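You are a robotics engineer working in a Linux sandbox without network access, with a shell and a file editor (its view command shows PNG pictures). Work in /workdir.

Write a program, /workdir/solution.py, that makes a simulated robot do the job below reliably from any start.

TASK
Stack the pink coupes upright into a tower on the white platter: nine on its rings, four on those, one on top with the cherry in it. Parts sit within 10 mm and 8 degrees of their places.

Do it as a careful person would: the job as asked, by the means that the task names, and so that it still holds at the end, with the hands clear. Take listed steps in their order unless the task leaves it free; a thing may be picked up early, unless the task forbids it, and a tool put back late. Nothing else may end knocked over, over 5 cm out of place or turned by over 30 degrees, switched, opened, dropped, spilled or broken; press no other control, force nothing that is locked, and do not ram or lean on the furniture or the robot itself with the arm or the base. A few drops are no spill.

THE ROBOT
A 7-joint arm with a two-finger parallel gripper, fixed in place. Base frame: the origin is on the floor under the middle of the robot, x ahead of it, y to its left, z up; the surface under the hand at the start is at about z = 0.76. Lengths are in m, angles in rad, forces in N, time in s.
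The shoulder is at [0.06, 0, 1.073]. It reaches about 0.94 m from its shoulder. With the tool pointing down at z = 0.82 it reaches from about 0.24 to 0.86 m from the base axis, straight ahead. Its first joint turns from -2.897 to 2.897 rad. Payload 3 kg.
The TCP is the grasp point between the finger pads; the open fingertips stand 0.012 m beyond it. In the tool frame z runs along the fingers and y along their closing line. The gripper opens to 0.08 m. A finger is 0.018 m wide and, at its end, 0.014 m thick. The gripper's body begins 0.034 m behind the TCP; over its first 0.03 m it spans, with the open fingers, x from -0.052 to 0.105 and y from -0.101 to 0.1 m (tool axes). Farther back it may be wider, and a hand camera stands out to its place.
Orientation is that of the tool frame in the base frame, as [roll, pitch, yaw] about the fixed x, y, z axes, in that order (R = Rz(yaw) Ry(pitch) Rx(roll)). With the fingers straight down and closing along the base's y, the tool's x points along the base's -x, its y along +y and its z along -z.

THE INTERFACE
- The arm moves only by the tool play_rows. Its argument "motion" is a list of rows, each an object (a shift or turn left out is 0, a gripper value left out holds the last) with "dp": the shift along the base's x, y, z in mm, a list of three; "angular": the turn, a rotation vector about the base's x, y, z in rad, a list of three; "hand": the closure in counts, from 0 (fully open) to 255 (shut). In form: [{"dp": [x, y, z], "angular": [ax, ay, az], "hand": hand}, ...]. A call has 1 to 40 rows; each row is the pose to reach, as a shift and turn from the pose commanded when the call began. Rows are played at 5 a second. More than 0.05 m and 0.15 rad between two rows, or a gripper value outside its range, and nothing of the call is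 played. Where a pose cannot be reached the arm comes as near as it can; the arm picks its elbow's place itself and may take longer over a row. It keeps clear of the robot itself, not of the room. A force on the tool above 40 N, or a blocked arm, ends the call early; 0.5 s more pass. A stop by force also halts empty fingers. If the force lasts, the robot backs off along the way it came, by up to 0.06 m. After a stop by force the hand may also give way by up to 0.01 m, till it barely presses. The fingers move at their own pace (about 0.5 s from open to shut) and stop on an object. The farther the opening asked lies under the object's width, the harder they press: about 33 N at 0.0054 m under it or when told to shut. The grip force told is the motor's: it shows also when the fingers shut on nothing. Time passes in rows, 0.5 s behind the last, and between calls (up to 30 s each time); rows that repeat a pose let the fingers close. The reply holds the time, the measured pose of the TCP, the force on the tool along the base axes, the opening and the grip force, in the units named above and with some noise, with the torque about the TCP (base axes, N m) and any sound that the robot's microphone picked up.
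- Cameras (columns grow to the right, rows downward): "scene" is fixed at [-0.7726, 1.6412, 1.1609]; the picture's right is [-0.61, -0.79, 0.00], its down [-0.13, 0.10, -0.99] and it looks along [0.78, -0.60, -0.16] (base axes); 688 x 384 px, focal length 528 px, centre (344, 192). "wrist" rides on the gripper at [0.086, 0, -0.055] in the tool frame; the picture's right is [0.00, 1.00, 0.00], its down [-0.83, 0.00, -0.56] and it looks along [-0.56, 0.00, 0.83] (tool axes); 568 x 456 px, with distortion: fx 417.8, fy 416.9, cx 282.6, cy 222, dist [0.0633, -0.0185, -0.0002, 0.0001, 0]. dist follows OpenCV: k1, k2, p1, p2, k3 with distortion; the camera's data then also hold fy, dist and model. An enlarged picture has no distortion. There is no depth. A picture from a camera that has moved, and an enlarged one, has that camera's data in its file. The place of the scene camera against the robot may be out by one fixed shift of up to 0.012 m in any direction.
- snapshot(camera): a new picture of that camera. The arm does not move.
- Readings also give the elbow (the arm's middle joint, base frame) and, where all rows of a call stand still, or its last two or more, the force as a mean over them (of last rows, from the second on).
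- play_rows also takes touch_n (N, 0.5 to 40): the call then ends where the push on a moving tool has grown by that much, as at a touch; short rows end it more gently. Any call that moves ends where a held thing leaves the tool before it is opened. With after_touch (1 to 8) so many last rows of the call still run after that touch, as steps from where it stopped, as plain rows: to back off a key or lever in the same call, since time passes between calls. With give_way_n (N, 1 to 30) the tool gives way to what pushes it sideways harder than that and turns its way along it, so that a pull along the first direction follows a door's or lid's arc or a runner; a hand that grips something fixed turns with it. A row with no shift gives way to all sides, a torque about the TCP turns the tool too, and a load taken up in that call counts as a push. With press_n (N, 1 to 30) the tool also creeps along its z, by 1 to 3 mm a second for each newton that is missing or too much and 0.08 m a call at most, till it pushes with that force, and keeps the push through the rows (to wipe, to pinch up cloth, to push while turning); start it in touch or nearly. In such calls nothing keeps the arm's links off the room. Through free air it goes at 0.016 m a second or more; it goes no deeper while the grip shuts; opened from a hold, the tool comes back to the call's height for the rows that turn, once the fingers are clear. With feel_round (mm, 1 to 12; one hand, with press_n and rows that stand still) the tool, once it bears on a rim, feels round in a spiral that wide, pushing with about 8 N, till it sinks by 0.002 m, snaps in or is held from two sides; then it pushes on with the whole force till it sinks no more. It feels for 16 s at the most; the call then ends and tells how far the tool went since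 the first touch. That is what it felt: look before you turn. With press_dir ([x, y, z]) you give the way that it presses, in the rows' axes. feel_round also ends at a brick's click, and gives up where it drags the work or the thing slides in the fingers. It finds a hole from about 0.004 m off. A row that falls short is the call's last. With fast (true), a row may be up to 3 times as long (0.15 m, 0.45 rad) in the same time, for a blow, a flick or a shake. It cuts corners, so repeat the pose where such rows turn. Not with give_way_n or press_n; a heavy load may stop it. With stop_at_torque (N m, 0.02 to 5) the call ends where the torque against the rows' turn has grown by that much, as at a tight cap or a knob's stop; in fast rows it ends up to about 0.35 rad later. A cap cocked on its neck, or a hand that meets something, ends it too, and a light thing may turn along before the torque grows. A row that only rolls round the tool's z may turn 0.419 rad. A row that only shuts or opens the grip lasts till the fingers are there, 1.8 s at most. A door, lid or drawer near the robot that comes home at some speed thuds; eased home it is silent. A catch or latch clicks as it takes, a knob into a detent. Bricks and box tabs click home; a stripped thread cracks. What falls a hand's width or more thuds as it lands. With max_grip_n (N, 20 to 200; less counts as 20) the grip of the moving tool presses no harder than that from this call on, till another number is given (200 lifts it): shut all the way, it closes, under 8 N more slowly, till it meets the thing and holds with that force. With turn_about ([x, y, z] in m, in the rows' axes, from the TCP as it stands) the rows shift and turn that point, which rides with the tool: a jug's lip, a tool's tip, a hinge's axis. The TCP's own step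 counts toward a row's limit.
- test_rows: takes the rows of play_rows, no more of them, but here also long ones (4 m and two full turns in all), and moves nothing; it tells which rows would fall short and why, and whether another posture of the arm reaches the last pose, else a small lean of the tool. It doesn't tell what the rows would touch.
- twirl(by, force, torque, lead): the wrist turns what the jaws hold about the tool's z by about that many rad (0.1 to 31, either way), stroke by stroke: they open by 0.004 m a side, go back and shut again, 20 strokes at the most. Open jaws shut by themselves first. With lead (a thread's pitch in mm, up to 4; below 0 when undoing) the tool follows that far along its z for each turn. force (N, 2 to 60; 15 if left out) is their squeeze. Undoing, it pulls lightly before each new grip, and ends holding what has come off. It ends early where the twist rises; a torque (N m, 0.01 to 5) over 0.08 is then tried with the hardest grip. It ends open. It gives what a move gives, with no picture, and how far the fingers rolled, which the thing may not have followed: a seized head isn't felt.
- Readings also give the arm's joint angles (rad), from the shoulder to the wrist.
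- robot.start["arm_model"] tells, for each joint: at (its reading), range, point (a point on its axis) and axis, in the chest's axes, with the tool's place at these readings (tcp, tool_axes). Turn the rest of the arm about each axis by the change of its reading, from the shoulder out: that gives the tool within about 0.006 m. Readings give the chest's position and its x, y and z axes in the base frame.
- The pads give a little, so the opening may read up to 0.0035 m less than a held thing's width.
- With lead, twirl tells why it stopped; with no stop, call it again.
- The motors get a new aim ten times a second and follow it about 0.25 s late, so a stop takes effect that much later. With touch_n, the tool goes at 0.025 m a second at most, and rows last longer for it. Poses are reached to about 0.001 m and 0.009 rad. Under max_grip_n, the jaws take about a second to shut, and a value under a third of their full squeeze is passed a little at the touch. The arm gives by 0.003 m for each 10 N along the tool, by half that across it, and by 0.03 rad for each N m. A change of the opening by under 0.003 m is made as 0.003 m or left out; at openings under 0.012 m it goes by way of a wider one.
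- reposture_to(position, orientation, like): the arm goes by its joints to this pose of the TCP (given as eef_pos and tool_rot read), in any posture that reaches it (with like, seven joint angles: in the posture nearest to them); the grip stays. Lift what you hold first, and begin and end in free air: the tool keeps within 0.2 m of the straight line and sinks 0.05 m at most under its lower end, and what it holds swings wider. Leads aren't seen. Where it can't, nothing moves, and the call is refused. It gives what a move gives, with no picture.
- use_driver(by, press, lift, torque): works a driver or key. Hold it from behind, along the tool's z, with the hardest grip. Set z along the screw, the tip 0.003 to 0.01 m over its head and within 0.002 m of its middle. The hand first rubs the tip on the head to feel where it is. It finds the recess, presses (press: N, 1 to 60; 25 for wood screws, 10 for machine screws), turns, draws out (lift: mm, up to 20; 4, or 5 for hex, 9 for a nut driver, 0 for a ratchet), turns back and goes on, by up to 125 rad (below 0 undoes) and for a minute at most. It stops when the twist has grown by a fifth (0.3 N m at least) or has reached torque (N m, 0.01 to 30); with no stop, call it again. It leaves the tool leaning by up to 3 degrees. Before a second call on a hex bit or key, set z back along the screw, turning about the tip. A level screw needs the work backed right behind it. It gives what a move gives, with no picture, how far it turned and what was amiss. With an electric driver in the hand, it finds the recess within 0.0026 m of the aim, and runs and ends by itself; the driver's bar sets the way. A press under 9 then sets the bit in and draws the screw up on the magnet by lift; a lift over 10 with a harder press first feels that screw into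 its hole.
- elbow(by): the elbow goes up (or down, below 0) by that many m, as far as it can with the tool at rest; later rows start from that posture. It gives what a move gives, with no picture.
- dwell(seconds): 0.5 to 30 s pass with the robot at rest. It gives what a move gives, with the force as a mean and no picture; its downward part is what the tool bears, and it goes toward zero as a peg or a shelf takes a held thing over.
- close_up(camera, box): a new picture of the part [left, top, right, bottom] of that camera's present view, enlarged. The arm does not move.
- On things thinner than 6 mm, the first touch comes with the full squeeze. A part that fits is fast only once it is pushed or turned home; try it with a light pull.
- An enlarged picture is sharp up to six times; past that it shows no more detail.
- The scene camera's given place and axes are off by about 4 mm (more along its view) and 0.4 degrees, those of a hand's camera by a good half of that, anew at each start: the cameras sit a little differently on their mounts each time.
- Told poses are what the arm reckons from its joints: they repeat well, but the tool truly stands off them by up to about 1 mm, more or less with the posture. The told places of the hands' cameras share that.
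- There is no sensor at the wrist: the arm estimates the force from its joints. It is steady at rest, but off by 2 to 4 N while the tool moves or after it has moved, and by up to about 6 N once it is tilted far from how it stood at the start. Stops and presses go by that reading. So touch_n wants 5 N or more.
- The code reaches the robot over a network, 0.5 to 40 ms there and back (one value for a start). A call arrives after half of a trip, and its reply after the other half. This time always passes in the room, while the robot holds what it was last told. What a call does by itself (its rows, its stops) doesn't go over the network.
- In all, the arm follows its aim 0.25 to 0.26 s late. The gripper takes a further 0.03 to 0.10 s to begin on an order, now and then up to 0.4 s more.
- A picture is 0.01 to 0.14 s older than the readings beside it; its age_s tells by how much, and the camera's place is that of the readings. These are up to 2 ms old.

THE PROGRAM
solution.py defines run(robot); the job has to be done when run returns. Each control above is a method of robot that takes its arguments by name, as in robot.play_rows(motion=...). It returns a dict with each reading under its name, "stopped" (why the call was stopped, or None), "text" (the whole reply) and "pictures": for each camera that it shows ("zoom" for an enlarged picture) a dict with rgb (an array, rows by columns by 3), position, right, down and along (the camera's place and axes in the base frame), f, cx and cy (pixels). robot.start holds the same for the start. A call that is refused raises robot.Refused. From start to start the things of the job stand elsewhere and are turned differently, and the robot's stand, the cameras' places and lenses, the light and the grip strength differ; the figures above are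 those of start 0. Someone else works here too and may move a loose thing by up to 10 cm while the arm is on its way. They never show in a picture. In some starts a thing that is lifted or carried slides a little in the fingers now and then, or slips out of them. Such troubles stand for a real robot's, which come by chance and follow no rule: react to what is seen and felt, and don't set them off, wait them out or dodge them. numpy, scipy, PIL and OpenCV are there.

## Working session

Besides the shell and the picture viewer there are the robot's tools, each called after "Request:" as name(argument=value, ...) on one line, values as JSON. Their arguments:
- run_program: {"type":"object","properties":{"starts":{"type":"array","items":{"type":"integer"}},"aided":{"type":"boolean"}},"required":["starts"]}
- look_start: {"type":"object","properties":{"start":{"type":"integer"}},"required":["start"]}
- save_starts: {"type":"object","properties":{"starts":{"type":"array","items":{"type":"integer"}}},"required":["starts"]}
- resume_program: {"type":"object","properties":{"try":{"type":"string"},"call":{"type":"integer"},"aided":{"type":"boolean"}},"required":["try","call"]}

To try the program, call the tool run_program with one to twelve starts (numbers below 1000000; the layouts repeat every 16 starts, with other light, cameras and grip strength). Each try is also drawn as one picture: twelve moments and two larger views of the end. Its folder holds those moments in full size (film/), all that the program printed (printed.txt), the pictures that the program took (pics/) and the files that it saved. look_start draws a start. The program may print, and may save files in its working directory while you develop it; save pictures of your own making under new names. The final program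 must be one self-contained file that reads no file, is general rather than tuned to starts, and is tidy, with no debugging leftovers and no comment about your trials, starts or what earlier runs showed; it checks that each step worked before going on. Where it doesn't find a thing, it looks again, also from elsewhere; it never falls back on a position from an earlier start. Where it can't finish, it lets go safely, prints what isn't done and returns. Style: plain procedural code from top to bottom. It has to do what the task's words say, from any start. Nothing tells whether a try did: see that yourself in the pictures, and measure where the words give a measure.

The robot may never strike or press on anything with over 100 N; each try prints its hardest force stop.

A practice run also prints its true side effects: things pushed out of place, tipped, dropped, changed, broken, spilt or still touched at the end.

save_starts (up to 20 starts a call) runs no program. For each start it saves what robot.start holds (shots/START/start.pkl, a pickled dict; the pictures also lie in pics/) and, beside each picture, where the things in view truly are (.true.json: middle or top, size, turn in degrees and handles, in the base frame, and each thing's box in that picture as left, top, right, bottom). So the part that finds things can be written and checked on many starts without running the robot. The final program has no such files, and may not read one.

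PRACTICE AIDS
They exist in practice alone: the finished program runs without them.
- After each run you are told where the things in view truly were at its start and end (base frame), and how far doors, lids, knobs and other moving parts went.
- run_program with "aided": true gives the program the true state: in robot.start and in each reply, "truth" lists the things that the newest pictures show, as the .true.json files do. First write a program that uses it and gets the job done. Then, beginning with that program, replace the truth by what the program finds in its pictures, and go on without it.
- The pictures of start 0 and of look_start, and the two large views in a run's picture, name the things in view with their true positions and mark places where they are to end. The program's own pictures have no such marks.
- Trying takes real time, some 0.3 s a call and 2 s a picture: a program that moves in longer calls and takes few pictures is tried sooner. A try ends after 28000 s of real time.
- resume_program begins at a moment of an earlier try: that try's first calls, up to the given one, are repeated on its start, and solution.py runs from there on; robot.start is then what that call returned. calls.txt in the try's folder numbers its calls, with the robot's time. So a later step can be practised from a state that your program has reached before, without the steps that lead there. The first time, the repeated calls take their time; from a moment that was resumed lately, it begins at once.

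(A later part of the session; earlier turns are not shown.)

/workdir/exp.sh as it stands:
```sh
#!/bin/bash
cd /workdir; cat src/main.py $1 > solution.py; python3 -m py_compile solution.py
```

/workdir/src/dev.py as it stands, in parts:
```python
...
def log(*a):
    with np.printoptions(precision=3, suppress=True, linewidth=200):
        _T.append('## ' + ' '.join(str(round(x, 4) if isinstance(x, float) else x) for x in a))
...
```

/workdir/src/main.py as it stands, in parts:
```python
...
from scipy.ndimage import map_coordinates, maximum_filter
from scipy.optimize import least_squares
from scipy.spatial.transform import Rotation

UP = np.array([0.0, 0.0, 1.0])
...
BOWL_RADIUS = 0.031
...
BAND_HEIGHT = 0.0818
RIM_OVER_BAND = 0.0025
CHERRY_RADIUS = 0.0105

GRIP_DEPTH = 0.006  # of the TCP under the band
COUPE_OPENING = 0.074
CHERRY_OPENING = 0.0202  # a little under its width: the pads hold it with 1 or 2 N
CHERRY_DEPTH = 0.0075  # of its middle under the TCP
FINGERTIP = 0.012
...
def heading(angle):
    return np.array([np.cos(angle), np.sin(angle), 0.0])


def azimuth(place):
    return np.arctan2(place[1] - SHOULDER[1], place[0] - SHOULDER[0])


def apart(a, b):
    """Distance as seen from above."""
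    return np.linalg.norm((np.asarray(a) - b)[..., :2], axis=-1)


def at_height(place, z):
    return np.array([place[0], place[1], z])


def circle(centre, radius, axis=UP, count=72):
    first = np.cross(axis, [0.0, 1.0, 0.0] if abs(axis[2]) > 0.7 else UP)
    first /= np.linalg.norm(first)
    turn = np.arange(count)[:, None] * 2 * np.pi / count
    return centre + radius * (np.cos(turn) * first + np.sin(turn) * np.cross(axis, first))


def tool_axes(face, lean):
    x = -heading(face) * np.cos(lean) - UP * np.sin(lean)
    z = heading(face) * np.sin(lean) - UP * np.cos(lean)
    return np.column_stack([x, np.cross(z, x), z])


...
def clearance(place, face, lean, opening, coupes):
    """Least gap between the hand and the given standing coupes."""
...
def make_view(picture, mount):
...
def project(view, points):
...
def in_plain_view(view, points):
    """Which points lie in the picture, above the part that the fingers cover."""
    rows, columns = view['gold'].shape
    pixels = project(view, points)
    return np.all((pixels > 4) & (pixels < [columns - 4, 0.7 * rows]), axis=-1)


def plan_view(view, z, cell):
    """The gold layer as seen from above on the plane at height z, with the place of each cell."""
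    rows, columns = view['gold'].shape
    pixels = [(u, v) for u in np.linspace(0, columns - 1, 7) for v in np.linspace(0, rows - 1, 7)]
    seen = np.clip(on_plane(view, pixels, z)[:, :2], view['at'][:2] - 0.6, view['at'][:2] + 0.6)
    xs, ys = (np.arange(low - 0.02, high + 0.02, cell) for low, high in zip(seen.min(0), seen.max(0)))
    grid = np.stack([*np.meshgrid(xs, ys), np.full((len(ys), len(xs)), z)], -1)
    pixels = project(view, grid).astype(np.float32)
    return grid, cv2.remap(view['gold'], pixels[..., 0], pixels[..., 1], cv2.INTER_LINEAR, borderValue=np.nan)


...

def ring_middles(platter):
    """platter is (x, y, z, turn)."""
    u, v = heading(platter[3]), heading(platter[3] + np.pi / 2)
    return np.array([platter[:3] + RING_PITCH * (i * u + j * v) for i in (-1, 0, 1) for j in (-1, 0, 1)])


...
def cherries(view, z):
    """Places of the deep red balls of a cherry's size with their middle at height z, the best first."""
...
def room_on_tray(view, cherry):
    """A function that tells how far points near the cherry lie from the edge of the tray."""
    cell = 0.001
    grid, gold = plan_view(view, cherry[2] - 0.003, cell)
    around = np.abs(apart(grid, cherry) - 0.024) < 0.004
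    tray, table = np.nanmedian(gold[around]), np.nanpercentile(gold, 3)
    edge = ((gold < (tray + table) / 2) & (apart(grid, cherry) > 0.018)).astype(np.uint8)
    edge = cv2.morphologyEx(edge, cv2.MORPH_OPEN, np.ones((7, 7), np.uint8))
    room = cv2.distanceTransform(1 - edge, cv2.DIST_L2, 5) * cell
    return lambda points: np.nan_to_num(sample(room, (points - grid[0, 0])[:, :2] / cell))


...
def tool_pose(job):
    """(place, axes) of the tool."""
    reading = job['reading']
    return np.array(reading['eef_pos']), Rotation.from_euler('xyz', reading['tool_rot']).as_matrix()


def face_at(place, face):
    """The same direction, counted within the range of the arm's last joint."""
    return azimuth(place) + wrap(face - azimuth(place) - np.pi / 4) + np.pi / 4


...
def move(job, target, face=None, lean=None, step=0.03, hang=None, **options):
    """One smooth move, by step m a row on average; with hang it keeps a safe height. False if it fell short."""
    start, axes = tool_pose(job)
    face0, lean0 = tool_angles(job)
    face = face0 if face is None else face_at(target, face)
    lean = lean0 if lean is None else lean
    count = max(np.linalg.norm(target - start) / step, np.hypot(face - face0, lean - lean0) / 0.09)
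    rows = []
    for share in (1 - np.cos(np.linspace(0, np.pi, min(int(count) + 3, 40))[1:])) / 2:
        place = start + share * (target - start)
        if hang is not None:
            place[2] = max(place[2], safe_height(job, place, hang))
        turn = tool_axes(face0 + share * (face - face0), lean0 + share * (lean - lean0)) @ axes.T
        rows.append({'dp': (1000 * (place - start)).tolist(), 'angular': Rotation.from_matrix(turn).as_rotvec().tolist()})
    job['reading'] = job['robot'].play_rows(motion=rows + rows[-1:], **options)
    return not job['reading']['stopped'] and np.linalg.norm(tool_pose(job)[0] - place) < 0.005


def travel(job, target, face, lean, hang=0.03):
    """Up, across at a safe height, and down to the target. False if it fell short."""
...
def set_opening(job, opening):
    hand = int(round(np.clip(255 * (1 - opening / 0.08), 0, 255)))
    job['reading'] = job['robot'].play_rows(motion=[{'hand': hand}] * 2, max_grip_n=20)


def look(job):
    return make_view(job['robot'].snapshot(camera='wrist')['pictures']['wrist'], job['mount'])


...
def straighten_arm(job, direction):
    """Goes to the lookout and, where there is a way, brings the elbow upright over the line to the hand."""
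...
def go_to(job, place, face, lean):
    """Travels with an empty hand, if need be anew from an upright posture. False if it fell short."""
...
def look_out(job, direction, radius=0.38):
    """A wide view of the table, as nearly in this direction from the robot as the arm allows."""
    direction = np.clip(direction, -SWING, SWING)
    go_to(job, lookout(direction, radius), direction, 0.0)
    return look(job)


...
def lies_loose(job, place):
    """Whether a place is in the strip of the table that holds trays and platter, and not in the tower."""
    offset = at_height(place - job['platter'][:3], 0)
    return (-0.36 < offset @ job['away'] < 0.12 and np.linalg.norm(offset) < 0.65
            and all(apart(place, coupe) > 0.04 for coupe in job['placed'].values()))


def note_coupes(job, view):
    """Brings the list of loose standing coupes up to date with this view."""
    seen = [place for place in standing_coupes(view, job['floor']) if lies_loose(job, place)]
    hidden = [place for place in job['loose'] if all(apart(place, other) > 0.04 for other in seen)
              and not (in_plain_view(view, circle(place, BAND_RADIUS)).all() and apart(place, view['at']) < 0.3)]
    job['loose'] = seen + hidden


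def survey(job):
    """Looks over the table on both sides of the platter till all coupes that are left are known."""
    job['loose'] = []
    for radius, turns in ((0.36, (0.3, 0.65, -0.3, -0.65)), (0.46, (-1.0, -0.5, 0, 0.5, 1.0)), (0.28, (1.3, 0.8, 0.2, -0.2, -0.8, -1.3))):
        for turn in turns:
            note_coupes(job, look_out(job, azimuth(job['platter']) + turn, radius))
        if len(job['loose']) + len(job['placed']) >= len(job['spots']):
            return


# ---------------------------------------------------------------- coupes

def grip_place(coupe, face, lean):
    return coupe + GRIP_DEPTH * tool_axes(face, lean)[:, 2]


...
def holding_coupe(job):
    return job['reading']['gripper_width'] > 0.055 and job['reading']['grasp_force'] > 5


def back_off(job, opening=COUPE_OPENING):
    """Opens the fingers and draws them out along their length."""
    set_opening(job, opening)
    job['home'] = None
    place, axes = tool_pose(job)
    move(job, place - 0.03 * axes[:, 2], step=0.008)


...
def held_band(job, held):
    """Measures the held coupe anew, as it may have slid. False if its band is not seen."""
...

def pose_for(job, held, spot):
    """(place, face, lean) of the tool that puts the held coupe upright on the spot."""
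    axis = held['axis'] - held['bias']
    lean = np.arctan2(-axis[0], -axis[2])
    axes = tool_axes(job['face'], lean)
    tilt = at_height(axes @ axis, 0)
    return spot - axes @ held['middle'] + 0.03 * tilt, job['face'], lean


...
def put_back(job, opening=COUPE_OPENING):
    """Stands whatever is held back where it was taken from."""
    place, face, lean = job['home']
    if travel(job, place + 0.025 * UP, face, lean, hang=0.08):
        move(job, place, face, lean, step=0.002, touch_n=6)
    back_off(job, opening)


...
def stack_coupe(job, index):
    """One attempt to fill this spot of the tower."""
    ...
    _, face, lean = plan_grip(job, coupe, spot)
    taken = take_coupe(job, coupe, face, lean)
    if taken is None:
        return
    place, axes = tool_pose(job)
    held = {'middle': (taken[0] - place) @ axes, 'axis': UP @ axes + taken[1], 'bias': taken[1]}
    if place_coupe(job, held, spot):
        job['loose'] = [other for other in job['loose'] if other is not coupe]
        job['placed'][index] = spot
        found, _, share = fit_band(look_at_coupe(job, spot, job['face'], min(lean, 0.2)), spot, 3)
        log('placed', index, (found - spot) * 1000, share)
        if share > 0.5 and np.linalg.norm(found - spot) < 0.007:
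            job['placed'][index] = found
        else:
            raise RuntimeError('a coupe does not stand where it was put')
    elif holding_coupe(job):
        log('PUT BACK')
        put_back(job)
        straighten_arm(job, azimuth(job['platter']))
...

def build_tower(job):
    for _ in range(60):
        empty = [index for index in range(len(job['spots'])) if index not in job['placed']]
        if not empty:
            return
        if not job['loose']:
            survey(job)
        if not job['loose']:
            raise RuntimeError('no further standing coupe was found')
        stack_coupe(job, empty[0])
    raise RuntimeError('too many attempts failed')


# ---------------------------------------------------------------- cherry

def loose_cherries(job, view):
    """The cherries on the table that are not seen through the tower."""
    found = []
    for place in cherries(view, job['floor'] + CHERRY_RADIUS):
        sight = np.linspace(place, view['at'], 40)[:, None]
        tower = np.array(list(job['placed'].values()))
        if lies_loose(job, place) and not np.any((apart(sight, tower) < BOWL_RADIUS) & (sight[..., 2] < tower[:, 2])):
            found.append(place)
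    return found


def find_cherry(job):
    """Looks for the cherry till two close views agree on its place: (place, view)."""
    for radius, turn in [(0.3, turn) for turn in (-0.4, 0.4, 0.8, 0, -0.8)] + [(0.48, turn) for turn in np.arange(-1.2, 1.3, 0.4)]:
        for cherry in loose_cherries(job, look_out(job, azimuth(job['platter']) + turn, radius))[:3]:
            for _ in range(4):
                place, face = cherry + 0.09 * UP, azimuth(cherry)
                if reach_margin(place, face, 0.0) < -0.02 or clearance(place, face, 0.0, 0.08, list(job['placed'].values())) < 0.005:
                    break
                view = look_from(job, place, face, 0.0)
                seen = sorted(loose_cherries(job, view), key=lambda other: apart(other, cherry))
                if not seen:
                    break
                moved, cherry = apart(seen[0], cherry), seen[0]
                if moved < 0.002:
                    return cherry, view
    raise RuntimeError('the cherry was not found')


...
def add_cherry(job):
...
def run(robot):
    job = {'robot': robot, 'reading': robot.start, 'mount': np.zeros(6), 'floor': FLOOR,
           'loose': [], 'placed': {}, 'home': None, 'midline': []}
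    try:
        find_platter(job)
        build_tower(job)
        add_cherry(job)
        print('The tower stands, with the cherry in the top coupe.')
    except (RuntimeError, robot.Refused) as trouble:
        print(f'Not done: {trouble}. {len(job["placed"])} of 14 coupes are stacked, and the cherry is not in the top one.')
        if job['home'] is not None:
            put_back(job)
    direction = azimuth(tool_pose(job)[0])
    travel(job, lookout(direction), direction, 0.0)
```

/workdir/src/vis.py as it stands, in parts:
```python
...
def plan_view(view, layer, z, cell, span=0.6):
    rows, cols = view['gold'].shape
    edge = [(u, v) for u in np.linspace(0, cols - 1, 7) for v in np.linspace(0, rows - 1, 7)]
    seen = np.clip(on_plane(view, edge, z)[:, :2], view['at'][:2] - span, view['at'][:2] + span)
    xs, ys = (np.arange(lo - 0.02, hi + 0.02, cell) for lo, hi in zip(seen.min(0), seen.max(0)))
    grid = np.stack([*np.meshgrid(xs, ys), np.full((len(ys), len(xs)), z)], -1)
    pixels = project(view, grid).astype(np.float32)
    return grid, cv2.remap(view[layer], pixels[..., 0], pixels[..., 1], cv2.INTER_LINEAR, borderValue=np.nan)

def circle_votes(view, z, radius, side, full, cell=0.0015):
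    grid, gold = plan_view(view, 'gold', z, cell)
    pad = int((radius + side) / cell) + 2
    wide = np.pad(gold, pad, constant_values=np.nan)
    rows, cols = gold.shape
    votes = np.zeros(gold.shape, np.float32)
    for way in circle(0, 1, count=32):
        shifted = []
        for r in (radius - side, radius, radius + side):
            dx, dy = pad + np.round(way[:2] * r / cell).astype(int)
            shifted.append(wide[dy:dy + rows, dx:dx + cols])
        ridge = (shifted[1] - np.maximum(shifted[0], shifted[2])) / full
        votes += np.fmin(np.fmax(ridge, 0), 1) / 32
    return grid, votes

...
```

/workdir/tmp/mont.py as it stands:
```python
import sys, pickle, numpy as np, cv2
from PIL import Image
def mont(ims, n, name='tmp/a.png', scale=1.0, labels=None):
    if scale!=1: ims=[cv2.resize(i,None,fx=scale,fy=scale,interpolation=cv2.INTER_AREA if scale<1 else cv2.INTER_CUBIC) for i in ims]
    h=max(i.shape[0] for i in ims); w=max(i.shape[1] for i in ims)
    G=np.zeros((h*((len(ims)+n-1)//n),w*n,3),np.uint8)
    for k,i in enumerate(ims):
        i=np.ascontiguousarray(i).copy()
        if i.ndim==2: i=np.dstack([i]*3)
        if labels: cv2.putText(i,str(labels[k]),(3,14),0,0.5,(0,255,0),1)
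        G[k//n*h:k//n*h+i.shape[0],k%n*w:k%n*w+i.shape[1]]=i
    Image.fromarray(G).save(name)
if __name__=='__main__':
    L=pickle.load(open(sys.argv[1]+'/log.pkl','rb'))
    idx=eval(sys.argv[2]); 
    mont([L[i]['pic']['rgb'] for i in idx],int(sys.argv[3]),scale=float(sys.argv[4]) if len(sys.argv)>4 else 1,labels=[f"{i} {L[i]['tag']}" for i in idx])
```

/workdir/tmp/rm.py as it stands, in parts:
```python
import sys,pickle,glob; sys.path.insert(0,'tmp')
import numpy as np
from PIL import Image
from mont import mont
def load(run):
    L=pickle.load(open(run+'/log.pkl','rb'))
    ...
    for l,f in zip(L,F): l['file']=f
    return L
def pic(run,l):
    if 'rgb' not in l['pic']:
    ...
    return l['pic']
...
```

View /workdir/tmp/a.png

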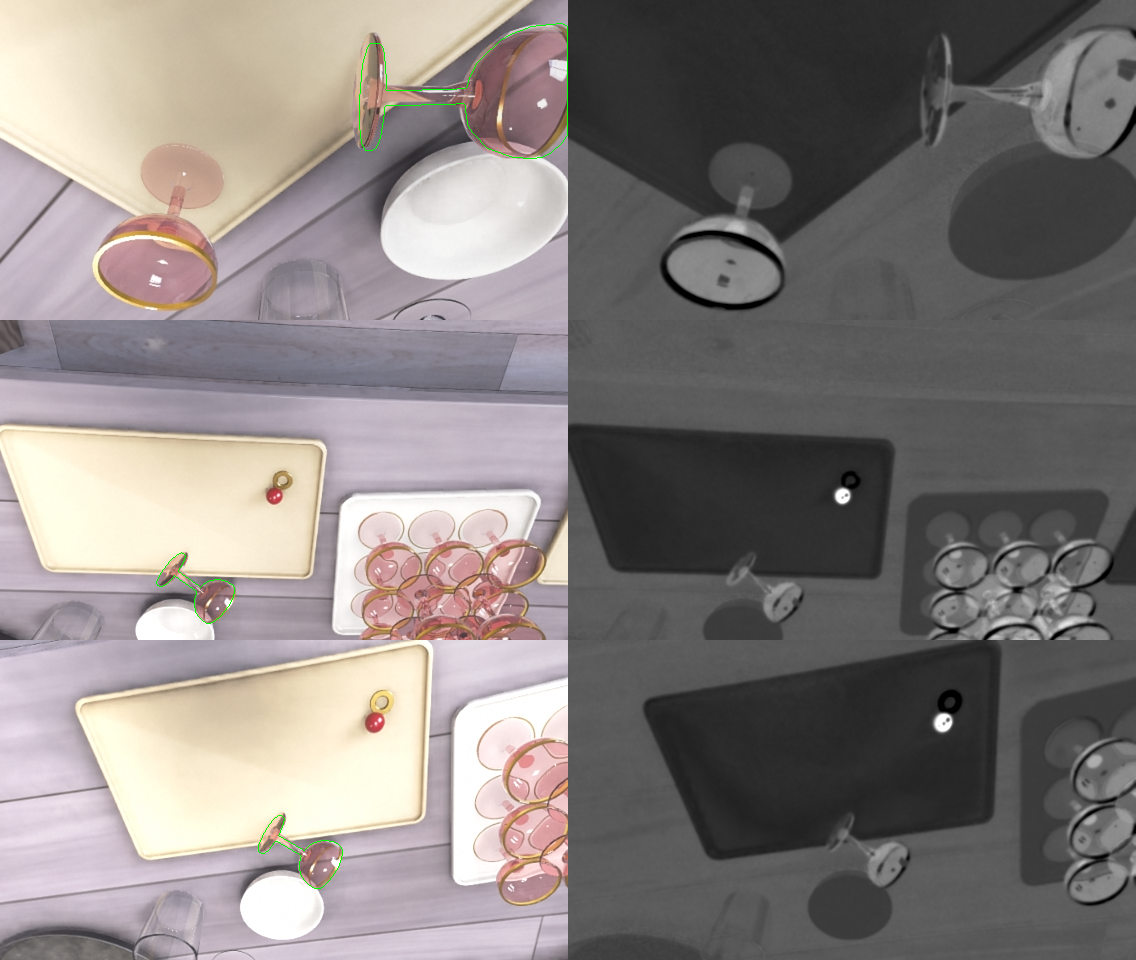

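```bash
cd /workdir && cp src/main.py src/main_v1.py && python3 - <<'E'
s=open('src/main.py').read()
def rep(a,b,n=1):
    global s
    assert s.count(a)>=1,a
    s=s.replace(a,b) if n==0 else s.replace(a,b,n)
rep("from scipy.optimize import least_squares\n","from scipy.optimize import least_squares, minimize\n")
rep('''CHERRY_RADIUS = 0.0105
''','''BOWL_HEIGHT = 0.068  # of its middle
STEM_HEIGHT = 0.026
COUPE_PARTS = (((0, 0.0255), (0.003, 0.0255)),  # (height, radius) along foot, stem and bowl
               ((0.005, 0.0035), (0.05, 0.004)),
               ((0.05, 0.008), (0.055, 0.019), (0.064, 0.027), (0.079, 0.031)))
CHERRY_RADIUS = 0.0105
''')
rep('''COUPE_OPENING = 0.074
''','''COUPE_OPENING = 0.074
STEM_OPENING = 0.03
''')
rep('''def plan_view(view, z, cell):
    """The gold layer as seen from above on the plane at height z, with the place of each cell."""
    rows, columns = view['gold'].shape''','''def plan_view(view, layer, z, cell):
    """A layer of the view as seen from above on the plane at height z, with the place of each cell."""
    rows, columns = view[layer].shape''')
rep("cv2.remap(view['gold'], pixels","cv2.remap(view[layer], pixels")
rep("plan_view(view, z, cell)\n    rows","plan_view(view, 'gold', z, cell)\n    rows")
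rep("plan_view(view, cherry[2] - 0.003, cell)","plan_view(view, 'gold', cherry[2] - 0.003, cell)")
rep('''def ring_middles(platter):''','''def pink_patches(view, z):
    """(contrast, middle) of the pink patches of a bowl's size at height z."""
    grid, red = plan_view(view, 'red', z, 0.002)
    levels = np.clip(100 + 100 * np.nan_to_num(red), 0, 255).astype(np.uint8)
    contrast = cv2.GaussianBlur(cv2.medianBlur(levels, 17).astype(np.float32) - cv2.medianBlur(levels, 61), (0, 0), 5) / 100
    best = (contrast == maximum_filter(contrast, 25)) & (contrast > 0.1) & in_plain_view(view, grid)
    return list(zip(contrast[best], grid[best]))


def pinkness(view, bowl, axis):
    """How much pinker than their surroundings the foot, stem and bowl of a coupe in this pose are."""
    labels = np.zeros(view['red'].shape, np.uint8)
    halo = int(0.012 * view['lens'][0, 0] / max(np.linalg.norm(bowl - view['at']), 0.05)) + 1
    unit = circle(0, 1, axis, 20)
    parts = [np.vstack([bowl + (height - BOWL_HEIGHT) * axis + radius * unit for height, radius in part]) for part in COUPE_PARTS]
    outlines = [cv2.convexHull(project(view, part).round().astype(np.int32)) for part in parts]
    for k, outline in enumerate(outlines):
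        cv2.polylines(labels, [outline], True, 4 + k, halo)
    for k, outline in enumerate(outlines):
        cv2.fillConvexPoly(labels, outline, 1 + k)
    drawn = labels > 0
    counts = np.bincount(labels[drawn], minlength=7)
    means = np.bincount(labels[drawn], view['red'][drawn], 7) / np.maximum(counts, 1)
    return np.where((counts[1:4] > 0) & (counts[4:] > 0), means[1:4] - means[4:], 0)


def fit_lying(views, bowl):
    """Fits a lying coupe to its outline in these views: (middle of its bowl, axis from foot to rim, pinkness)."""
    def pose(x):
        return bowl + 0.005 * x[:3], heading(0.15 * x[3]) * np.cos(0.06 * x[4]) + UP * np.sin(0.06 * x[4])

    def seen(x):
        return np.mean([pinkness(view, *pose(x)) for view in views], axis=0)

    def cost(x):
        return 0.002 * (x[2] ** 2 + x[4] ** 2) - seen(x).sum()

    starts = sorted((np.array([0, 0, 0, turn, 0.0]) for turn in range(42)), key=cost)[:4]
    fits = [minimize(cost, x, method='Nelder-Mead', options={'initial_simplex': x + np.eye(6, 5), 'xatol': 0.1, 'maxfev': 200})
            for x in starts]
    x = min(fits, key=lambda fit: fit.fun).x
    return *pose(x), seen(x)


def ring_middles(platter):''')
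rep('''def note_coupes(job, view):''','''def behind_tower(job, view, place):
    sight = np.linspace(place, view['at'], 40)[:, None]
    tower = np.reshape(list(job['placed'].values()), (-1, 3))
    return np.any((apart(sight, tower) < BOWL_RADIUS + 0.005) & (sight[..., 2] < tower[:, 2]))


def loose_cherries(job, view):
    return [place for place in cherries(view, job['floor'] + CHERRY_RADIUS)
            if lies_loose(job, place) and not behind_tower(job, view, place)]


def loose_bowls(job, views):
    """Where a coupe may lie on its side, the likeliest place first."""
    patches = [(contrast, place) for view in views for contrast, place in pink_patches(view, job['floor'] + 0.028)
               if lies_loose(job, place) and not behind_tower(job, view, place)]
    found = []
    for _, place in sorted(patches, key=lambda patch: -patch[0]):
        if all(apart(place, other) > 0.04 for other in found):
            found.append(place)
    return found


def note_coupes(job, view):''')
old=s[s.index("def loose_cherries(job, view):\n    \"\"\"The cherries"):s.index("def find_cherry")]
rep(old,'')
old=s[s.index("def survey(job)"):s.index("# ---------------------------------------------------------------- coupes")]
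rep(old,'''def survey(job):
    """Looks over the table on both sides of the platter till all coupes that are left are known. Returns the views."""
    job['loose'], views = [], []
    for radius, turns in ((0.36, (0.3, 0.65, -0.3, -0.65)), (0.46, (-1.0, -0.5, 0, 0.5, 1.0)), (0.28, (1.3, 0.8, 0.2, -0.2, -0.8, -1.3))):
        for turn in turns:
            views.append(look_out(job, azimuth(job['platter']) + turn, radius))
            note_coupes(job, views[-1])
        if len(job['loose']) + len(job['placed']) >= len(job['spots']):
            break
    return views


''')
rep('''def pose_for(job, held, spot):
    """(place, face, lean) of the tool that puts the held coupe upright on the spot."""
    axis = held['axis'] - held['bias']
    lean = np.arctan2(-axis[0], -axis[2])
    axes = tool_axes(job['face'], lean)
    tilt = at_height(axes @ axis, 0)
    return spot - axes @ held['middle'] + 0.03 * tilt, job['face'], lean
''','''def pose_for(held, spot, face):
    """(place, face, lean) of the tool that puts the held coupe upright on the spot."""
    axis = held['axis'] - held['bias']
    lean = np.arctan2(-axis[0], -axis[2])
    axes = tool_axes(face, lean)
    tilt = at_height(axes @ axis, 0)
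    return spot - axes @ held['middle'] + 0.03 * tilt, face, lean
''')
rep("pose_for(job, held, spot)","pose_for(held, spot, job['face'])",0)
rep('''        job['placed'][index] = spot
''','''        job['placed'][index] = spot
        job['vacated'].append(coupe)
''')
rep("'loose': [], 'placed': {}, 'home'","'loose': [], 'placed': {}, 'vacated': [], 'home'")
old=s[s.index("def build_tower(job)"):s.index("# ---------------------------------------------------------------- cherry")]
rep(old,'''# ---------------------------------------------------------------- a coupe that has fallen over

def measure_lying(job, bowl):
    """Looks at a pink patch from three sides: (middle of the bowl, axis) if it is a lying coupe, else None."""
    views = []
    for side in (-0.8, 0, 0.8):
        face = azimuth(bowl) + side
        go_to(job, bowl + 0.22 * UP - 0.07 * heading(face), face, 0.0)
        views.append(look(job))
    near = [place for place in loose_bowls(job, views) if apart(place, bowl) < 0.1]
    if not near:
        return None
    bowl, axis, pink = fit_lying(views, near[0])
    log('lying', bowl, axis, pink)
    return (bowl, axis) if pink.min() > 0.02 and pink.sum() > 0.3 else None


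def direction_of(axis):
    return np.arctan2(axis[1], axis[0])


def lay_on_tray(job, bowl, axis, tray, attempt):
    """Takes a lying coupe by its stem and lays it on the tray with its rim towards the robot. False if not."""
    place = bowl + (STEM_HEIGHT - BOWL_HEIGHT) * axis + 0.004 * UP
    tower = list(job['placed'].values())
    turns = [turn for turn in (0, np.pi) if clearance(place, direction_of(axis) + turn, 0.0, STEM_OPENING, tower) > 0.003
             and abs(face_at(place, direction_of(axis) + turn) - azimuth(place) - np.pi / 4) < 2.7]
    if not turns:
        return False
    turn = turns[attempt % len(turns)]
    face = direction_of(axis) + turn
    set_opening(job, STEM_OPENING)
    if not go_to(job, place + 0.06 * UP, face, 0.0) or not move(job, place, face, 0.0, step=0.004, touch_n=7):
        return False
    set_opening(job, 0)
    log('stem', job['reading']['gripper_width'], job['reading']['grasp_force'])
    if not 0.002 < job['reading']['gripper_width'] < 0.014:
        back_off(job, STEM_OPENING)
        return False
    inward = azimuth(tray) + np.pi
    job['home'] = (at_height(tray - 0.016 * heading(inward), job['floor'] + 0.031), inward + turn, 0.0)
    put_back(job, STEM_OPENING)
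    return True


def stand_up(job, bowl, axis):
    """Takes a lying coupe slantwise by its bowl, tips it upright and stands it where it lay. False if not."""
    face, lean = direction_of(axis), -np.pi / 4
    band = bowl + (BAND_HEIGHT - BOWL_HEIGHT) * axis
    place = grip_place(band, face, lean)
    set_opening(job, 0.08)
    if not go_to(job, place - 0.06 * tool_axes(face, lean)[:, 2], face, lean):
        return False
    if move(job, place, face, lean, step=0.004, touch_n=7):
        set_opening(job, 0)
    if not holding_coupe(job):
        back_off(job, 0.08)
        return False
    place, axes = tool_pose(job)
    held = {'middle': (band - place) @ axes, 'axis': axis @ axes, 'bias': 0}
    spot = at_height(bowl - 0.026 * axis, job['floor'] + BAND_HEIGHT)
    job['home'] = (place, face, lean)
    place, face, lean = pose_for(held, spot, azimuth(spot))
    if travel(job, place + 0.05 * UP, face, lean, hang=0.08):
        log('prior', held['middle'], held['axis'])
        seen = held_band(job, held)
        log('held', seen, held['middle'], held['axis'])
        job['home'] = pose_for(held, spot, face)
    put_back(job)
    job['loose'] = [spot]
    return True


def right_coupe(job, views, attempt):
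    """One attempt to stand a fallen coupe upright in the middle of an emptied tray."""
    bowls = loose_bowls(job, views)
    lying = next(filter(None, (measure_lying(job, bowl) for bowl in bowls[:5])), None)
    if lying is None or not job['vacated']:
        raise RuntimeError('no further coupe was found')
    vacated = np.array(job['vacated'])
    left = np.cross(job['away'], vacated - job['platter'][:3])[:, 2] > 0
    in_the_way = [job['platter'][:3]] + [bowl for bowl in bowls if apart(bowl, lying[0]) > 0.05]
    in_the_way += [cherry for view in views for cherry in loose_cherries(job, view)]
    tray = max((vacated[side].mean(0) for side in (left, ~left) if side.any()), key=lambda middle: apart(in_the_way, middle).min())
    if lay_on_tray(job, *lying, tray, attempt):
        lying = measure_lying(job, at_height(tray - 0.026 * heading(azimuth(tray)), lying[0][2]))
        if lying is not None and apart(lying[0], tray) < 0.07 and lying[1] @ heading(azimuth(tray)) < -0.7:
            stand_up(job, *lying)
    straighten_arm(job, azimuth(job['platter']))


def build_tower(job):
    rightings = 0
    for _ in range(50):
        empty = [index for index in range(len(job['spots'])) if index not in job['placed']]
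        if not empty:
            return
        if not job['loose']:
            views = survey(job)
        if job['loose']:
            stack_coupe(job, empty[0])
        elif rightings < 8:
            right_coupe(job, views, rightings)
            rightings += 1
        else:
            raise RuntimeError('a fallen coupe could not be stood up')
    raise RuntimeError('too many attempts failed')


''')
open('src/main.py','w').write(s)
E
cat > tmp/ly2.py <<'E'
import sys,time; sys.path.insert(0,'tmp'); sys.path.insert(0,'src')
from rm import *
from main import *
np.set_printoptions(precision=3,suppress=True,linewidth=200)
run='runs/018_start14'; L=load(run); job=pickle.load(open(run+'/job.pkl','rb'))
V=[make_view(pic(run,L[i]),job['mount']) for i in range(93,108)]
t=time.time(); B=loose_bowls(job,V); print(B,time.time()-t)
print([[round(float(c),2) for c,p in pink_patches(v,.793) if apart(p,B[0])<.04] for v in V])
t=time.time(); print(fit_lying([V[2],V[3],V[5]],B[0]),time.time()-t)
# false candidates and contrast in other runs (final cherry search views), standing bowls' contrast
for run in sorted(glob.glob('runs/01[78]*')):
    job=pickle.load(open(run+'/job.pkl','rb'))
    if len(job['placed'])<14: continue
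    L=load(run); V=[make_view(pic(run,l),job['mount']) for l in L if l['tag'].startswith('look_out<find_cherry')]
    S=[make_view(pic(run,l),job['mount']) for l in L if l['tag'].startswith('look_out<survey')][:4]
    print(run[-8:],len(V),len(loose_bowls(job,V)),np.percentile([c for v in S for c,p in pink_patches(v,.833) if lies_loose(job,p)],[10,50,90]))
E
python3 tmp/ly2.py; cat exp.sh; tail -3 runs/018_start14/calls.txt | cut -c1-150
```

```text
[array([0.576, 0.415, 0.793]), array([0.572, 0.36 , 0.793]), array([0.148, 0.809, 0.793]), array([0.062, 0.907, 0.793]), array([0.207, 0.744, 0.793]), array([0.683, 0.209, 0.793]), array([0.201, 0.372, 0.793]), array([0.369, 0.235, 0.793]), array([0.277, 0.219, 0.793]), array([0.513, 0.135, 0.793]), array([0.376, 0.192, 0.793]), array([0.144, 0.587, 0.793]), array([0.12 , 0.364, 0.793]), array([0.334, 0.396, 0.793]), array([0.324, 0.314, 0.793])] 0.3882298469543457
[[], [], [0.12], [0.14], [], [0.13], [0.18], [], [], [], [], [], [0.12], [0.14], []]
(array([0.573, 0.421, 0.79 ]), array([ 0.028,  0.998, -0.064]), array([0.084, 0.122, 0.197])) 0.8754615783691406
#!/bin/bash
cd /workdir; cat src/main.py $1 > solution.py; python3 -m py_compile solution.py
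352 569.0 s play_rows
353 569.0 s snapshot
354 570.8 s play_rowsTraceback (most recent call last):
  File "/workdir/tmp/ly2.py", line 16, in <module>
    print(run[-8:],len(V),len(loose_bowls(job,V)),np.percentile([c for v in S for c,p in pink_patches(v,.833) if lies_loose(job,p)],[10,50,90]))
                                                  ~~~~~~~~~~~~~^^^^^^^^^^^^^^^^^^^^^^^^^^^^^^^^^^^^^^^^^^^^^^^^^^^^^^^^^^^^^^^^^^^^^^^^^^^^^^^^
    return _quantile_unchecked(
        a, q, axis, out, overwrite_input, method, keepdims, weights)
    return _ureduce(a,
                    func=_quantile_ureduce_func,
    ...<5 lines>...
                    overwrite_input=overwrite_input,
                    method=method)
    r = func(a, **kwargs)
    result = _quantile(arr,
                       quantiles=q,
    ...<2 lines>...
                       out=out,
                       weights=wgt)
    slices_having_nans = np.isnan(arr[-1, ...])
                                  ~~~^^^^^^^^^
IndexError: index -1 is out of bounds for axis 0 with size 0
```

```bash
cd /workdir && python3 - <<'E'
s=open('src/main.py').read()
old=s[s.index("def pink_patches"):s.index("def pinkness")]
s=s.replace(old,'''def pink_patches(view, z):
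    """(contrast, middle) of the pink patches of a bowl's size at height z."""
    grid, red = plan_view(view, 'red', z, 0.002)
    levels = cv2.medianBlur(np.clip(80 + 200 * np.nan_to_num(red), 0, 255).astype(np.uint8), 15) / 200
    around = [np.roll(levels, shift, (0, 1)) for shift in circle(0, 24, count=16)[:, :2].round().astype(int)]
    contrast = cv2.GaussianBlur(levels - np.sort(around, axis=0)[-4], (0, 0), 3)
    best = (contrast == maximum_filter(contrast, 25)) & (contrast > 0.04) & in_plain_view(view, grid)
    return list(zip(contrast[best], grid[best]))


''')
open('src/main.py','w').write(s)
t=open('tmp/ly2.py').read()
t=t[:t.index("    S=[")]+'''    l=[l for l in L if l['tag'].startswith('look_from<look_at_coupe')][-2]; v=make_view(pic(run,l),job['mount'])
    c=min((np.array(t['centre']) for t in l['truth'] if 'coupe' in t['name']),key=lambda c:apart(c,l['r']['eef_pos']))
    print(run[-8:],len(V),'false',[round(float(c),2) for v in V for c,p in pink_patches(v,.793) if lies_loose(job,p) and not behind_tower(job,v,p)][:8],'bowl',[round(float(k),2) for k,p in pink_patches(v,.835) if apart(p,c)<.03],pinkness(v,at_height(c,.765+.068),UP))
'''
open('tmp/ly2.py','w').write(t)
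E
python3 tmp/ly2.py 2>&1 | tail -20 | cut -c1-250
```

```text
[array([0.566, 0.423, 0.793]), array([0.576, 0.363, 0.793]), array([0.195, 0.634, 0.793]), array([0.443, 0.217, 0.793]), array([0.649, 0.185, 0.793]), array([0.152, 0.605, 0.793]), array([0.396, 0.45 , 0.793]), array([0.207, 0.362, 0.793]), array([0.
[[], [], [0.13], [0.14], [], [0.13], [0.13], [], [], [], [], [], [0.13], [0.14], []]
(array([0.572, 0.421, 0.793]), array([ 0.016,  1.   , -0.014]), array([0.086, 0.119, 0.192])) 0.956066370010376
_start16 0 false [] bowl [0.12] [0.098 0.    0.186]
_start21 0 false [] bowl [0.15] [0.101 0.    0.181]
_start24 0 false [] bowl [0.15] [0.094 0.    0.159]
_start25 0 false [] bowl [0.13] [0.106 0.    0.191]
_start26 0 false [] bowl [0.14] [0.102 0.    0.197]
_start28 0 false [] bowl [0.15] [0.094 0.    0.141]
_start31 0 false [] bowl [0.12] [0.103 0.    0.159]
_start13 1 false [0.04] bowl [0.15] [0.099 0.    0.199]
_start17 1 false [0.11, 0.13, 0.13] bowl [0.13] [0.101 0.    0.167]
_start19 1 false [0.04] bowl [0.16] [0.103 0.    0.187]
8_start2 1 false [] bowl [0.16] [0.098 0.    0.155]
_start27 14 false [0.07, 0.05, 0.08, 0.06, 0.05, 0.08, 0.08, 0.07] bowl [0.17] [0.092 0.    0.173]
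8_start6 1 false [0.05, 0.06] bowl [0.17] [0.119 0.    0.194]
```

```bash
cd /workdir && python3 - <<'E'
s=open('src/main.py').read()
def rep(a,b):
    global s
    assert s.count(a)==1,a
    s=s.replace(a,b)
rep("(contrast > 0.04) & in_plain","(contrast > 0.07) & in_plain")
old=s[s.index("    found = []\n    for _, place in sorted(patches"):s.index("def note_coupes")]
rep(old,'''    found = []
    for _, place in sorted(patches, key=lambda patch: -sum(contrast for contrast, other in patches if apart(other, patch[1]) < 0.02)):
        if all(apart(place, other) > 0.04 for other in found):
            found.append(place)
    return found


''')
old=s[s.index("    near = [place for place in loose_bowls"):s.index("def direction_of")]
rep(old,'''    fits = [fit_lying(views, place) for place in loose_bowls(job, views)[:4] if apart(place, bowl) < 0.1]
    log('lying', fits)
    for bowl, axis, pink in sorted(fits, key=lambda fit: -fit[2].sum()):
        if pink.min() > 0.03 and pink.sum() > 0.25:
            return bowl, axis
    return None


''')
rep("if apart(bowl, lying[0]) > 0.05]","if apart(bowl, lying[0]) > 0.09]")
open('src/main.py','w').write(s)
E
cat > tmp/e_head.py <<'E'

# ---- experiment
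def _load(robot, run):
    job = _pk.load(open('/workdir/runs/%s/job.pkl' % run, 'rb'))
    L = _pk.load(open('/workdir/runs/%s/log.pkl' % run, 'rb'))
    job.update(robot=robot, reading=robot.start, loose=[], home=None)
    job['vacated'] = [at_height(l['r']['eef_pos'], job['floor'] + BAND_HEIGHT) for l in L if l['tag'].startswith('take_coupe')]
    _last.update({a: b for a, b in robot.start.items() if a not in ('pictures', 'truth', 'text')})
    return job
E
cat > tmp/e8.py <<'E'
def _run(robot):
    job = _load(robot, '018_start14')
    build_tower(job)
    add_cherry(job)
    straighten_arm(job, azimuth(job['platter']))
E
cat > exp.sh <<'E'
#!/bin/bash
cd /workdir; cat src/main.py src/dev.py tmp/e_head.py $1 > solution.py; python3 -m py_compile solution.py
E
./exp.sh tmp/e8.py
```

```text
(no output)
```

Request:
resume_program(try="018_start14", call=354, aided=true)

```text
start 14: the program crashed; ended at 660 s after 49 calls; force stops 0; side effects: none; picture: runs/019_start14/film.png
truly, at the start (base frame, m): white platter middle [0.342, 0.598, 0.767], turned -41.0 degrees; pink coupe glass middle [-0.085, 0.828, 0.807], turned -44.0 degrees; pink coupe glass middle [-0.021, 0.767, 0.807], turned -44.0 degrees; pink coupe glass middle [0.042, 0.706, 0.807], turned -44.0 degrees; pink coupe glass middle [0.106, 0.645, 0.807], turned -44.0 degrees; pink coupe glass middle [0.036, 0.83, 0.807], turned 49.0 degrees; pink coupe glass middle [0.109, 0.776, 0.807], turned -44.0 degrees; pink coupe glass middle [0.191, 0.712, 0.807], turned 160.0 degrees; pink coupe glass middle [0.474, 0.307, 0.807], turned 43.0 degrees; pink coupe glass middle [0.517, 0.243, 0.807], turned -45.0 degrees; pink coupe glass middle [0.579, 0.181, 0.807], turned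 -45.0 degrees; pink coupe glass middle [0.46, 0.435, 0.807], turned -45.0 degrees; pink coupe glass middle [0.522, 0.373, 0.807], turned -45.0 degrees; pink coupe glass middle [0.597, 0.317, 0.807], turned 130.0 degrees; pink coupe glass middle [0.647, 0.248, 0.807], turned -45.0 degrees; cocktail cherry middle [0.41, 0.372, 0.775], turned 45.0 degrees
truly, at the end (base frame, m): white platter middle [0.342, 0.598, 0.767], turned -41.0 degrees; pink coupe glass middle [0.344, 0.551, 0.892], turned -49.0 degrees; pink coupe glass middle [0.337, 0.644, 0.892], turned -45.0 degrees; pink coupe glass middle [0.298, 0.548, 0.807], turned -41.0 degrees; pink coupe glass middle [0.391, 0.555, 0.807], turned -36.0 degrees; pink coupe glass middle [0.295, 0.594, 0.892], turned 57.0 degrees; pink coupe glass middle [0.388, 0.601, 0.892], turned -36.0 degrees; pink coupe glass middle [0.348, 0.504, 0.807], turned 175.0 degrees; pink coupe glass middle [0.334, 0.691, 0.807], turned 56.0 degrees; pink coupe glass middle [0.383, 0.65, 0.807], turned 36.0 degrees; pink coupe glass middle [0.29, 0.642, 0.807], turned 30.0 degrees; pink coupe glass middle [0.434, 0.605, 0.807], turned -28.0 degrees; pink coupe glass middle [0.34, 0.598, 0.807], turned 20.0 degrees; pink coupe glass middle [0.059, 0.752, 0.794], turned -151.0 degrees; pink coupe glass middle [0.248, 0.592, 0.807], turned 27.0 degrees; cocktail cherry middle [0.41, 0.372, 0.775], turned 45.0 degrees
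Traceback (most recent call last):
  File "solution.py", line 1014, in run
    try: _run(_Proxy(robot))
         ~~~~^^^^^^^^^^^^^^^
  File "solution.py", line 1031, in _run
    build_tower(job)
    ~~~~~~~~~~~^^^^^
  File "solution.py", line 840, in build_tower
    right_coupe(job, views, rightings)
    ~~~~~~~~~~~^^^^^^^^^^^^^^^^^^^^^^^
  File "solution.py", line 823, in right_coupe
    lying = measure_lying(job, at_height(tray - 0.026 * heading(azimuth(tray)), lying[0][2]))
  File "solution.py", line 745, in measure_lying
    go_to(job, bowl + 0.22 * UP - 0.07 * heading(face), face, 0.0)
    ~~~~~^^^^^^^^^^^^^^^^^^^^^^^^^^^^^^^^^^^^^^^^^^^^^^^^^^^^^^^^^
  File "solution.py", line 466, in go_to
    if travel(job, place, face, lean):
       ~~~~~~^^^^^^^^^^^^^^^^^^^^^^^^
  File "solution.py", line 435, in travel
    if not move(job, above, face, lean, step=0.025, hang=hang):
           ~~~~^^^^^^^^^^^^^^^^^^^^^^^^^^^^^^^^^^^^^^^^^^^^^^^
  File "solution.py", line 424, in move
    job['reading'] = job['robot'].play_rows(motion=rows + rows[-1:], **options)
                     ~~~~~~~~~~~~~~~~~~~~~~^^^^^^^^^^^^^^^^^^^^^^^^^^^^^^^^^^^^
  File "solution.py", line 996, in call
    r = getattr(s.r, name)(**k)
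Refused: row 17 steps farther than a row can; nothing moved
```

```bash
cd /workdir && python3 - <<'E'
s=open('src/main.py').read()
def rep(a,b):
    global s
    assert s.count(a)==1,a
    s=s.replace(a,b)
rep('''    rows = []
    for share in (1 - np.cos(np.linspace(0, np.pi, min(int(count) + 3, 40))[1:])) / 2:''','''    if count > 37:
        return (move(job, (start + target) / 2, (face0 + face) / 2, (lean0 + lean) / 2, step, hang, **options)
                and move(job, target, face, lean, step, hang, **options))
    rows = []
    for share in (1 - np.cos(np.linspace(0, np.pi, int(count) + 3)[1:])) / 2:''')
open('src/main.py','w').write(s)
E
./exp.sh tmp/e8.py; grep -v "survey\|look_out" runs/019_start14/log.txt | cut -c1-330
```

```text
31 travel<go_to<measure_lying t618.5 p[0.5002, 0.4291, 1.0125] F[-1.0, -1.9, 0.2] w0.0737 g0.1 q[1.49, 0.35, -0.78, 1.88, 0.29, 1.03, 0.7]  
32 pic 15 measure_lying<<genexpr><right_coupe
33 travel<go_to<measure_lying t621.2 p[0.5167, 0.376, 1.0132] F[-0.5, -0.2, 1.0] w0.0737 g0.1 q[1.34, 0.24, -0.69, 1.98, 0.18, 0.98, -0.13]  
34 pic 16 measure_lying<<genexpr><right_coupe
35 travel<go_to<measure_lying t624.0 p[0.5641, 0.3511, 1.0125] F[-2.4, 0.5, -0.3] w0.0737 g0.2 q[1.17, 0.3, -0.61, 1.88, 0.2, 1.02, -1.01]  
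36 pic 17 measure_lying<<genexpr><right_coupe
## lying [(array([0.576, 0.421, 0.792]), array([ 0.034,  0.999, -0.01 ]), array([0.118, 0.177, 0.217]))]
37 set_opening<lay_on_tray<right_coupe t627.7 p[0.5642, 0.3512, 1.0126] F[-2.5, 0.5, -0.4] w0.032 g0.0 q[1.17, 0.3, -0.61, 1.88, 0.2, 1.02, -1.01]  
38 travel<go_to<lay_on_tray t629.7 p[0.574, 0.3787, 0.9074] F[-1.8, -0.7, -0.6] w0.032 g0.0 q[1.12, 0.53, -0.53, 1.86, 0.35, 0.84, -1.13]  
39 travel<go_to<lay_on_tray t631.4 p[0.5737, 0.3787, 0.856] F[-2.4, -0.3, 1.6] w0.032 g0.0 q[1.07, 0.61, -0.47, 1.86, 0.39, 0.76, -1.15]  
40 lay_on_tray<right_coupe t635.4 p[0.574, 0.3786, 0.7967] F[-1.8, 0.7, 0.6] w0.032 g0.1 q[1.05, 0.74, -0.44, 1.83, 0.46, 0.68, -1.19]  
41 set_opening<lay_on_tray<right_coupe t637.1 p[0.5739, 0.3787, 0.7968] F[-2.0, 0.1, 0.5] w0.007 g23.4 q[1.05, 0.74, -0.44, 1.83, 0.46, 0.68, -1.18]  
## stem 0.007 23.4
42 travel<put_back<lay_on_tray t640.2 p[0.5746, 0.3791, 0.9568] F[-2.0, -0.9, 0.3] w0.007 g23.3 q[1.13, 0.45, -0.56, 1.83, 0.28, 0.94, -1.08]  
43 travel<put_back<lay_on_tray t648.4 p[0.0553, 0.7692, 0.952] F[-2.6, -1.0, 0.9] w0.007 g23.1 q[1.52, 0.86, 0.1, 1.08, -0.09, 1.21, -3.11]  
44 travel<put_back<lay_on_tray t651.1 p[0.056, 0.7688, 0.82] F[-2.4, -1.2, 0.6] w0.007 g22.7 q[1.52, 1.03, 0.09, 1.11, -0.09, 1.0, -3.1]  
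45 put_back<lay_on_tray<right_coupe t654.6 p[0.0561, 0.7696, 0.7988] F[-2.5, -0.3, 4.1] w0.0066 g22.5 q[1.52, 1.08, 0.1, 1.08, -0.1, 0.99, -3.1]  
46 set_opening<back_off<put_back t656.1 p[0.0561, 0.7693, 0.7987] F[-2.6, -1.9, 0.7] w0.0296 g0.0 q[1.52, 1.08, 0.1, 1.09, -0.1, 0.99, -3.1]  
47 back_off<put_back<lay_on_tray t657.8 p[0.0561, 0.7688, 0.8262] F[-0.7, -0.5, -0.7] w0.0296 g0.1 q[1.51, 1.02, 0.1, 1.11, -0.1, 1.02, -3.1]  
48 travel<go_to<measure_lying t659.9 p[0.056, 0.7686, 0.9008] F[-1.6, -0.7, 0.5] w0.0296 g0.2 q[1.49, 0.91, 0.13, 1.11, -0.11, 1.12, -3.09]  
```

Request:
resume_program(try="018_start14", call=354, aided=true)

```text
start 14: the program ran to its end; ended at 819 s after 129 calls; force stops 0; side effects: none; picture: runs/020_start14/film.png
truly, at the start (base frame, m): white platter middle [0.342, 0.598, 0.767], turned -41.0 degrees; pink coupe glass middle [-0.085, 0.828, 0.807], turned -44.0 degrees; pink coupe glass middle [-0.021, 0.767, 0.807], turned -44.0 degrees; pink coupe glass middle [0.042, 0.706, 0.807], turned -44.0 degrees; pink coupe glass middle [0.106, 0.645, 0.807], turned -44.0 degrees; pink coupe glass middle [0.036, 0.83, 0.807], turned 49.0 degrees; pink coupe glass middle [0.109, 0.776, 0.807], turned -44.0 degrees; pink coupe glass middle [0.191, 0.712, 0.807], turned 160.0 degrees; pink coupe glass middle [0.474, 0.307, 0.807], turned 43.0 degrees; pink coupe glass middle [0.517, 0.243, 0.807], turned -45.0 degrees; pink coupe glass middle [0.579, 0.181, 0.807], turned -45.0 degrees; pink coupe glass middle [0.46, 0.435, 0.807], turned -45.0 degrees; pink coupe glass middle [0.522, 0.373, 0.807], turned -45.0 degrees; pink coupe glass middle [0.597, 0.317, 0.807], turned 130.0 degrees; pink coupe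 glass middle [0.647, 0.248, 0.807], turned -45.0 degrees; cocktail cherry middle [0.41, 0.372, 0.775], turned 45.0 degrees
truly, at the end (base frame, m): white platter middle [0.342, 0.598, 0.767], turned -41.0 degrees; pink coupe glass middle [0.344, 0.551, 0.892], turned -49.0 degrees; pink coupe glass middle [0.337, 0.644, 0.892], turned -45.0 degrees; pink coupe glass middle [0.298, 0.548, 0.807], turned -41.0 degrees; pink coupe glass middle [0.391, 0.555, 0.807], turned -36.0 degrees; pink coupe glass middle [0.295, 0.594, 0.892], turned 57.0 degrees; pink coupe glass middle [0.388, 0.601, 0.892], turned -36.0 degrees; pink coupe glass middle [0.348, 0.504, 0.807], turned 175.0 degrees; pink coupe glass middle [0.334, 0.691, 0.807], turned 56.0 degrees; pink coupe glass middle [0.383, 0.65, 0.807], turned 36.0 degrees; pink coupe glass middle [0.29, 0.642, 0.807], turned 30.0 degrees; pink coupe glass middle [0.434, 0.605, 0.807], turned -28.0 degrees; pink coupe glass middle [0.34, 0.598, 0.807], turned 20.0 degrees; pink coupe glass middle [0.34, 0.598, 0.976], turned 131.0 degrees; pink coupe glass middle [0.248, 0.592, 0.807], turned 27.0 degrees; cocktail cherry middle [0.342, 0.6, 1.0], turned 50.0 degrees
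```

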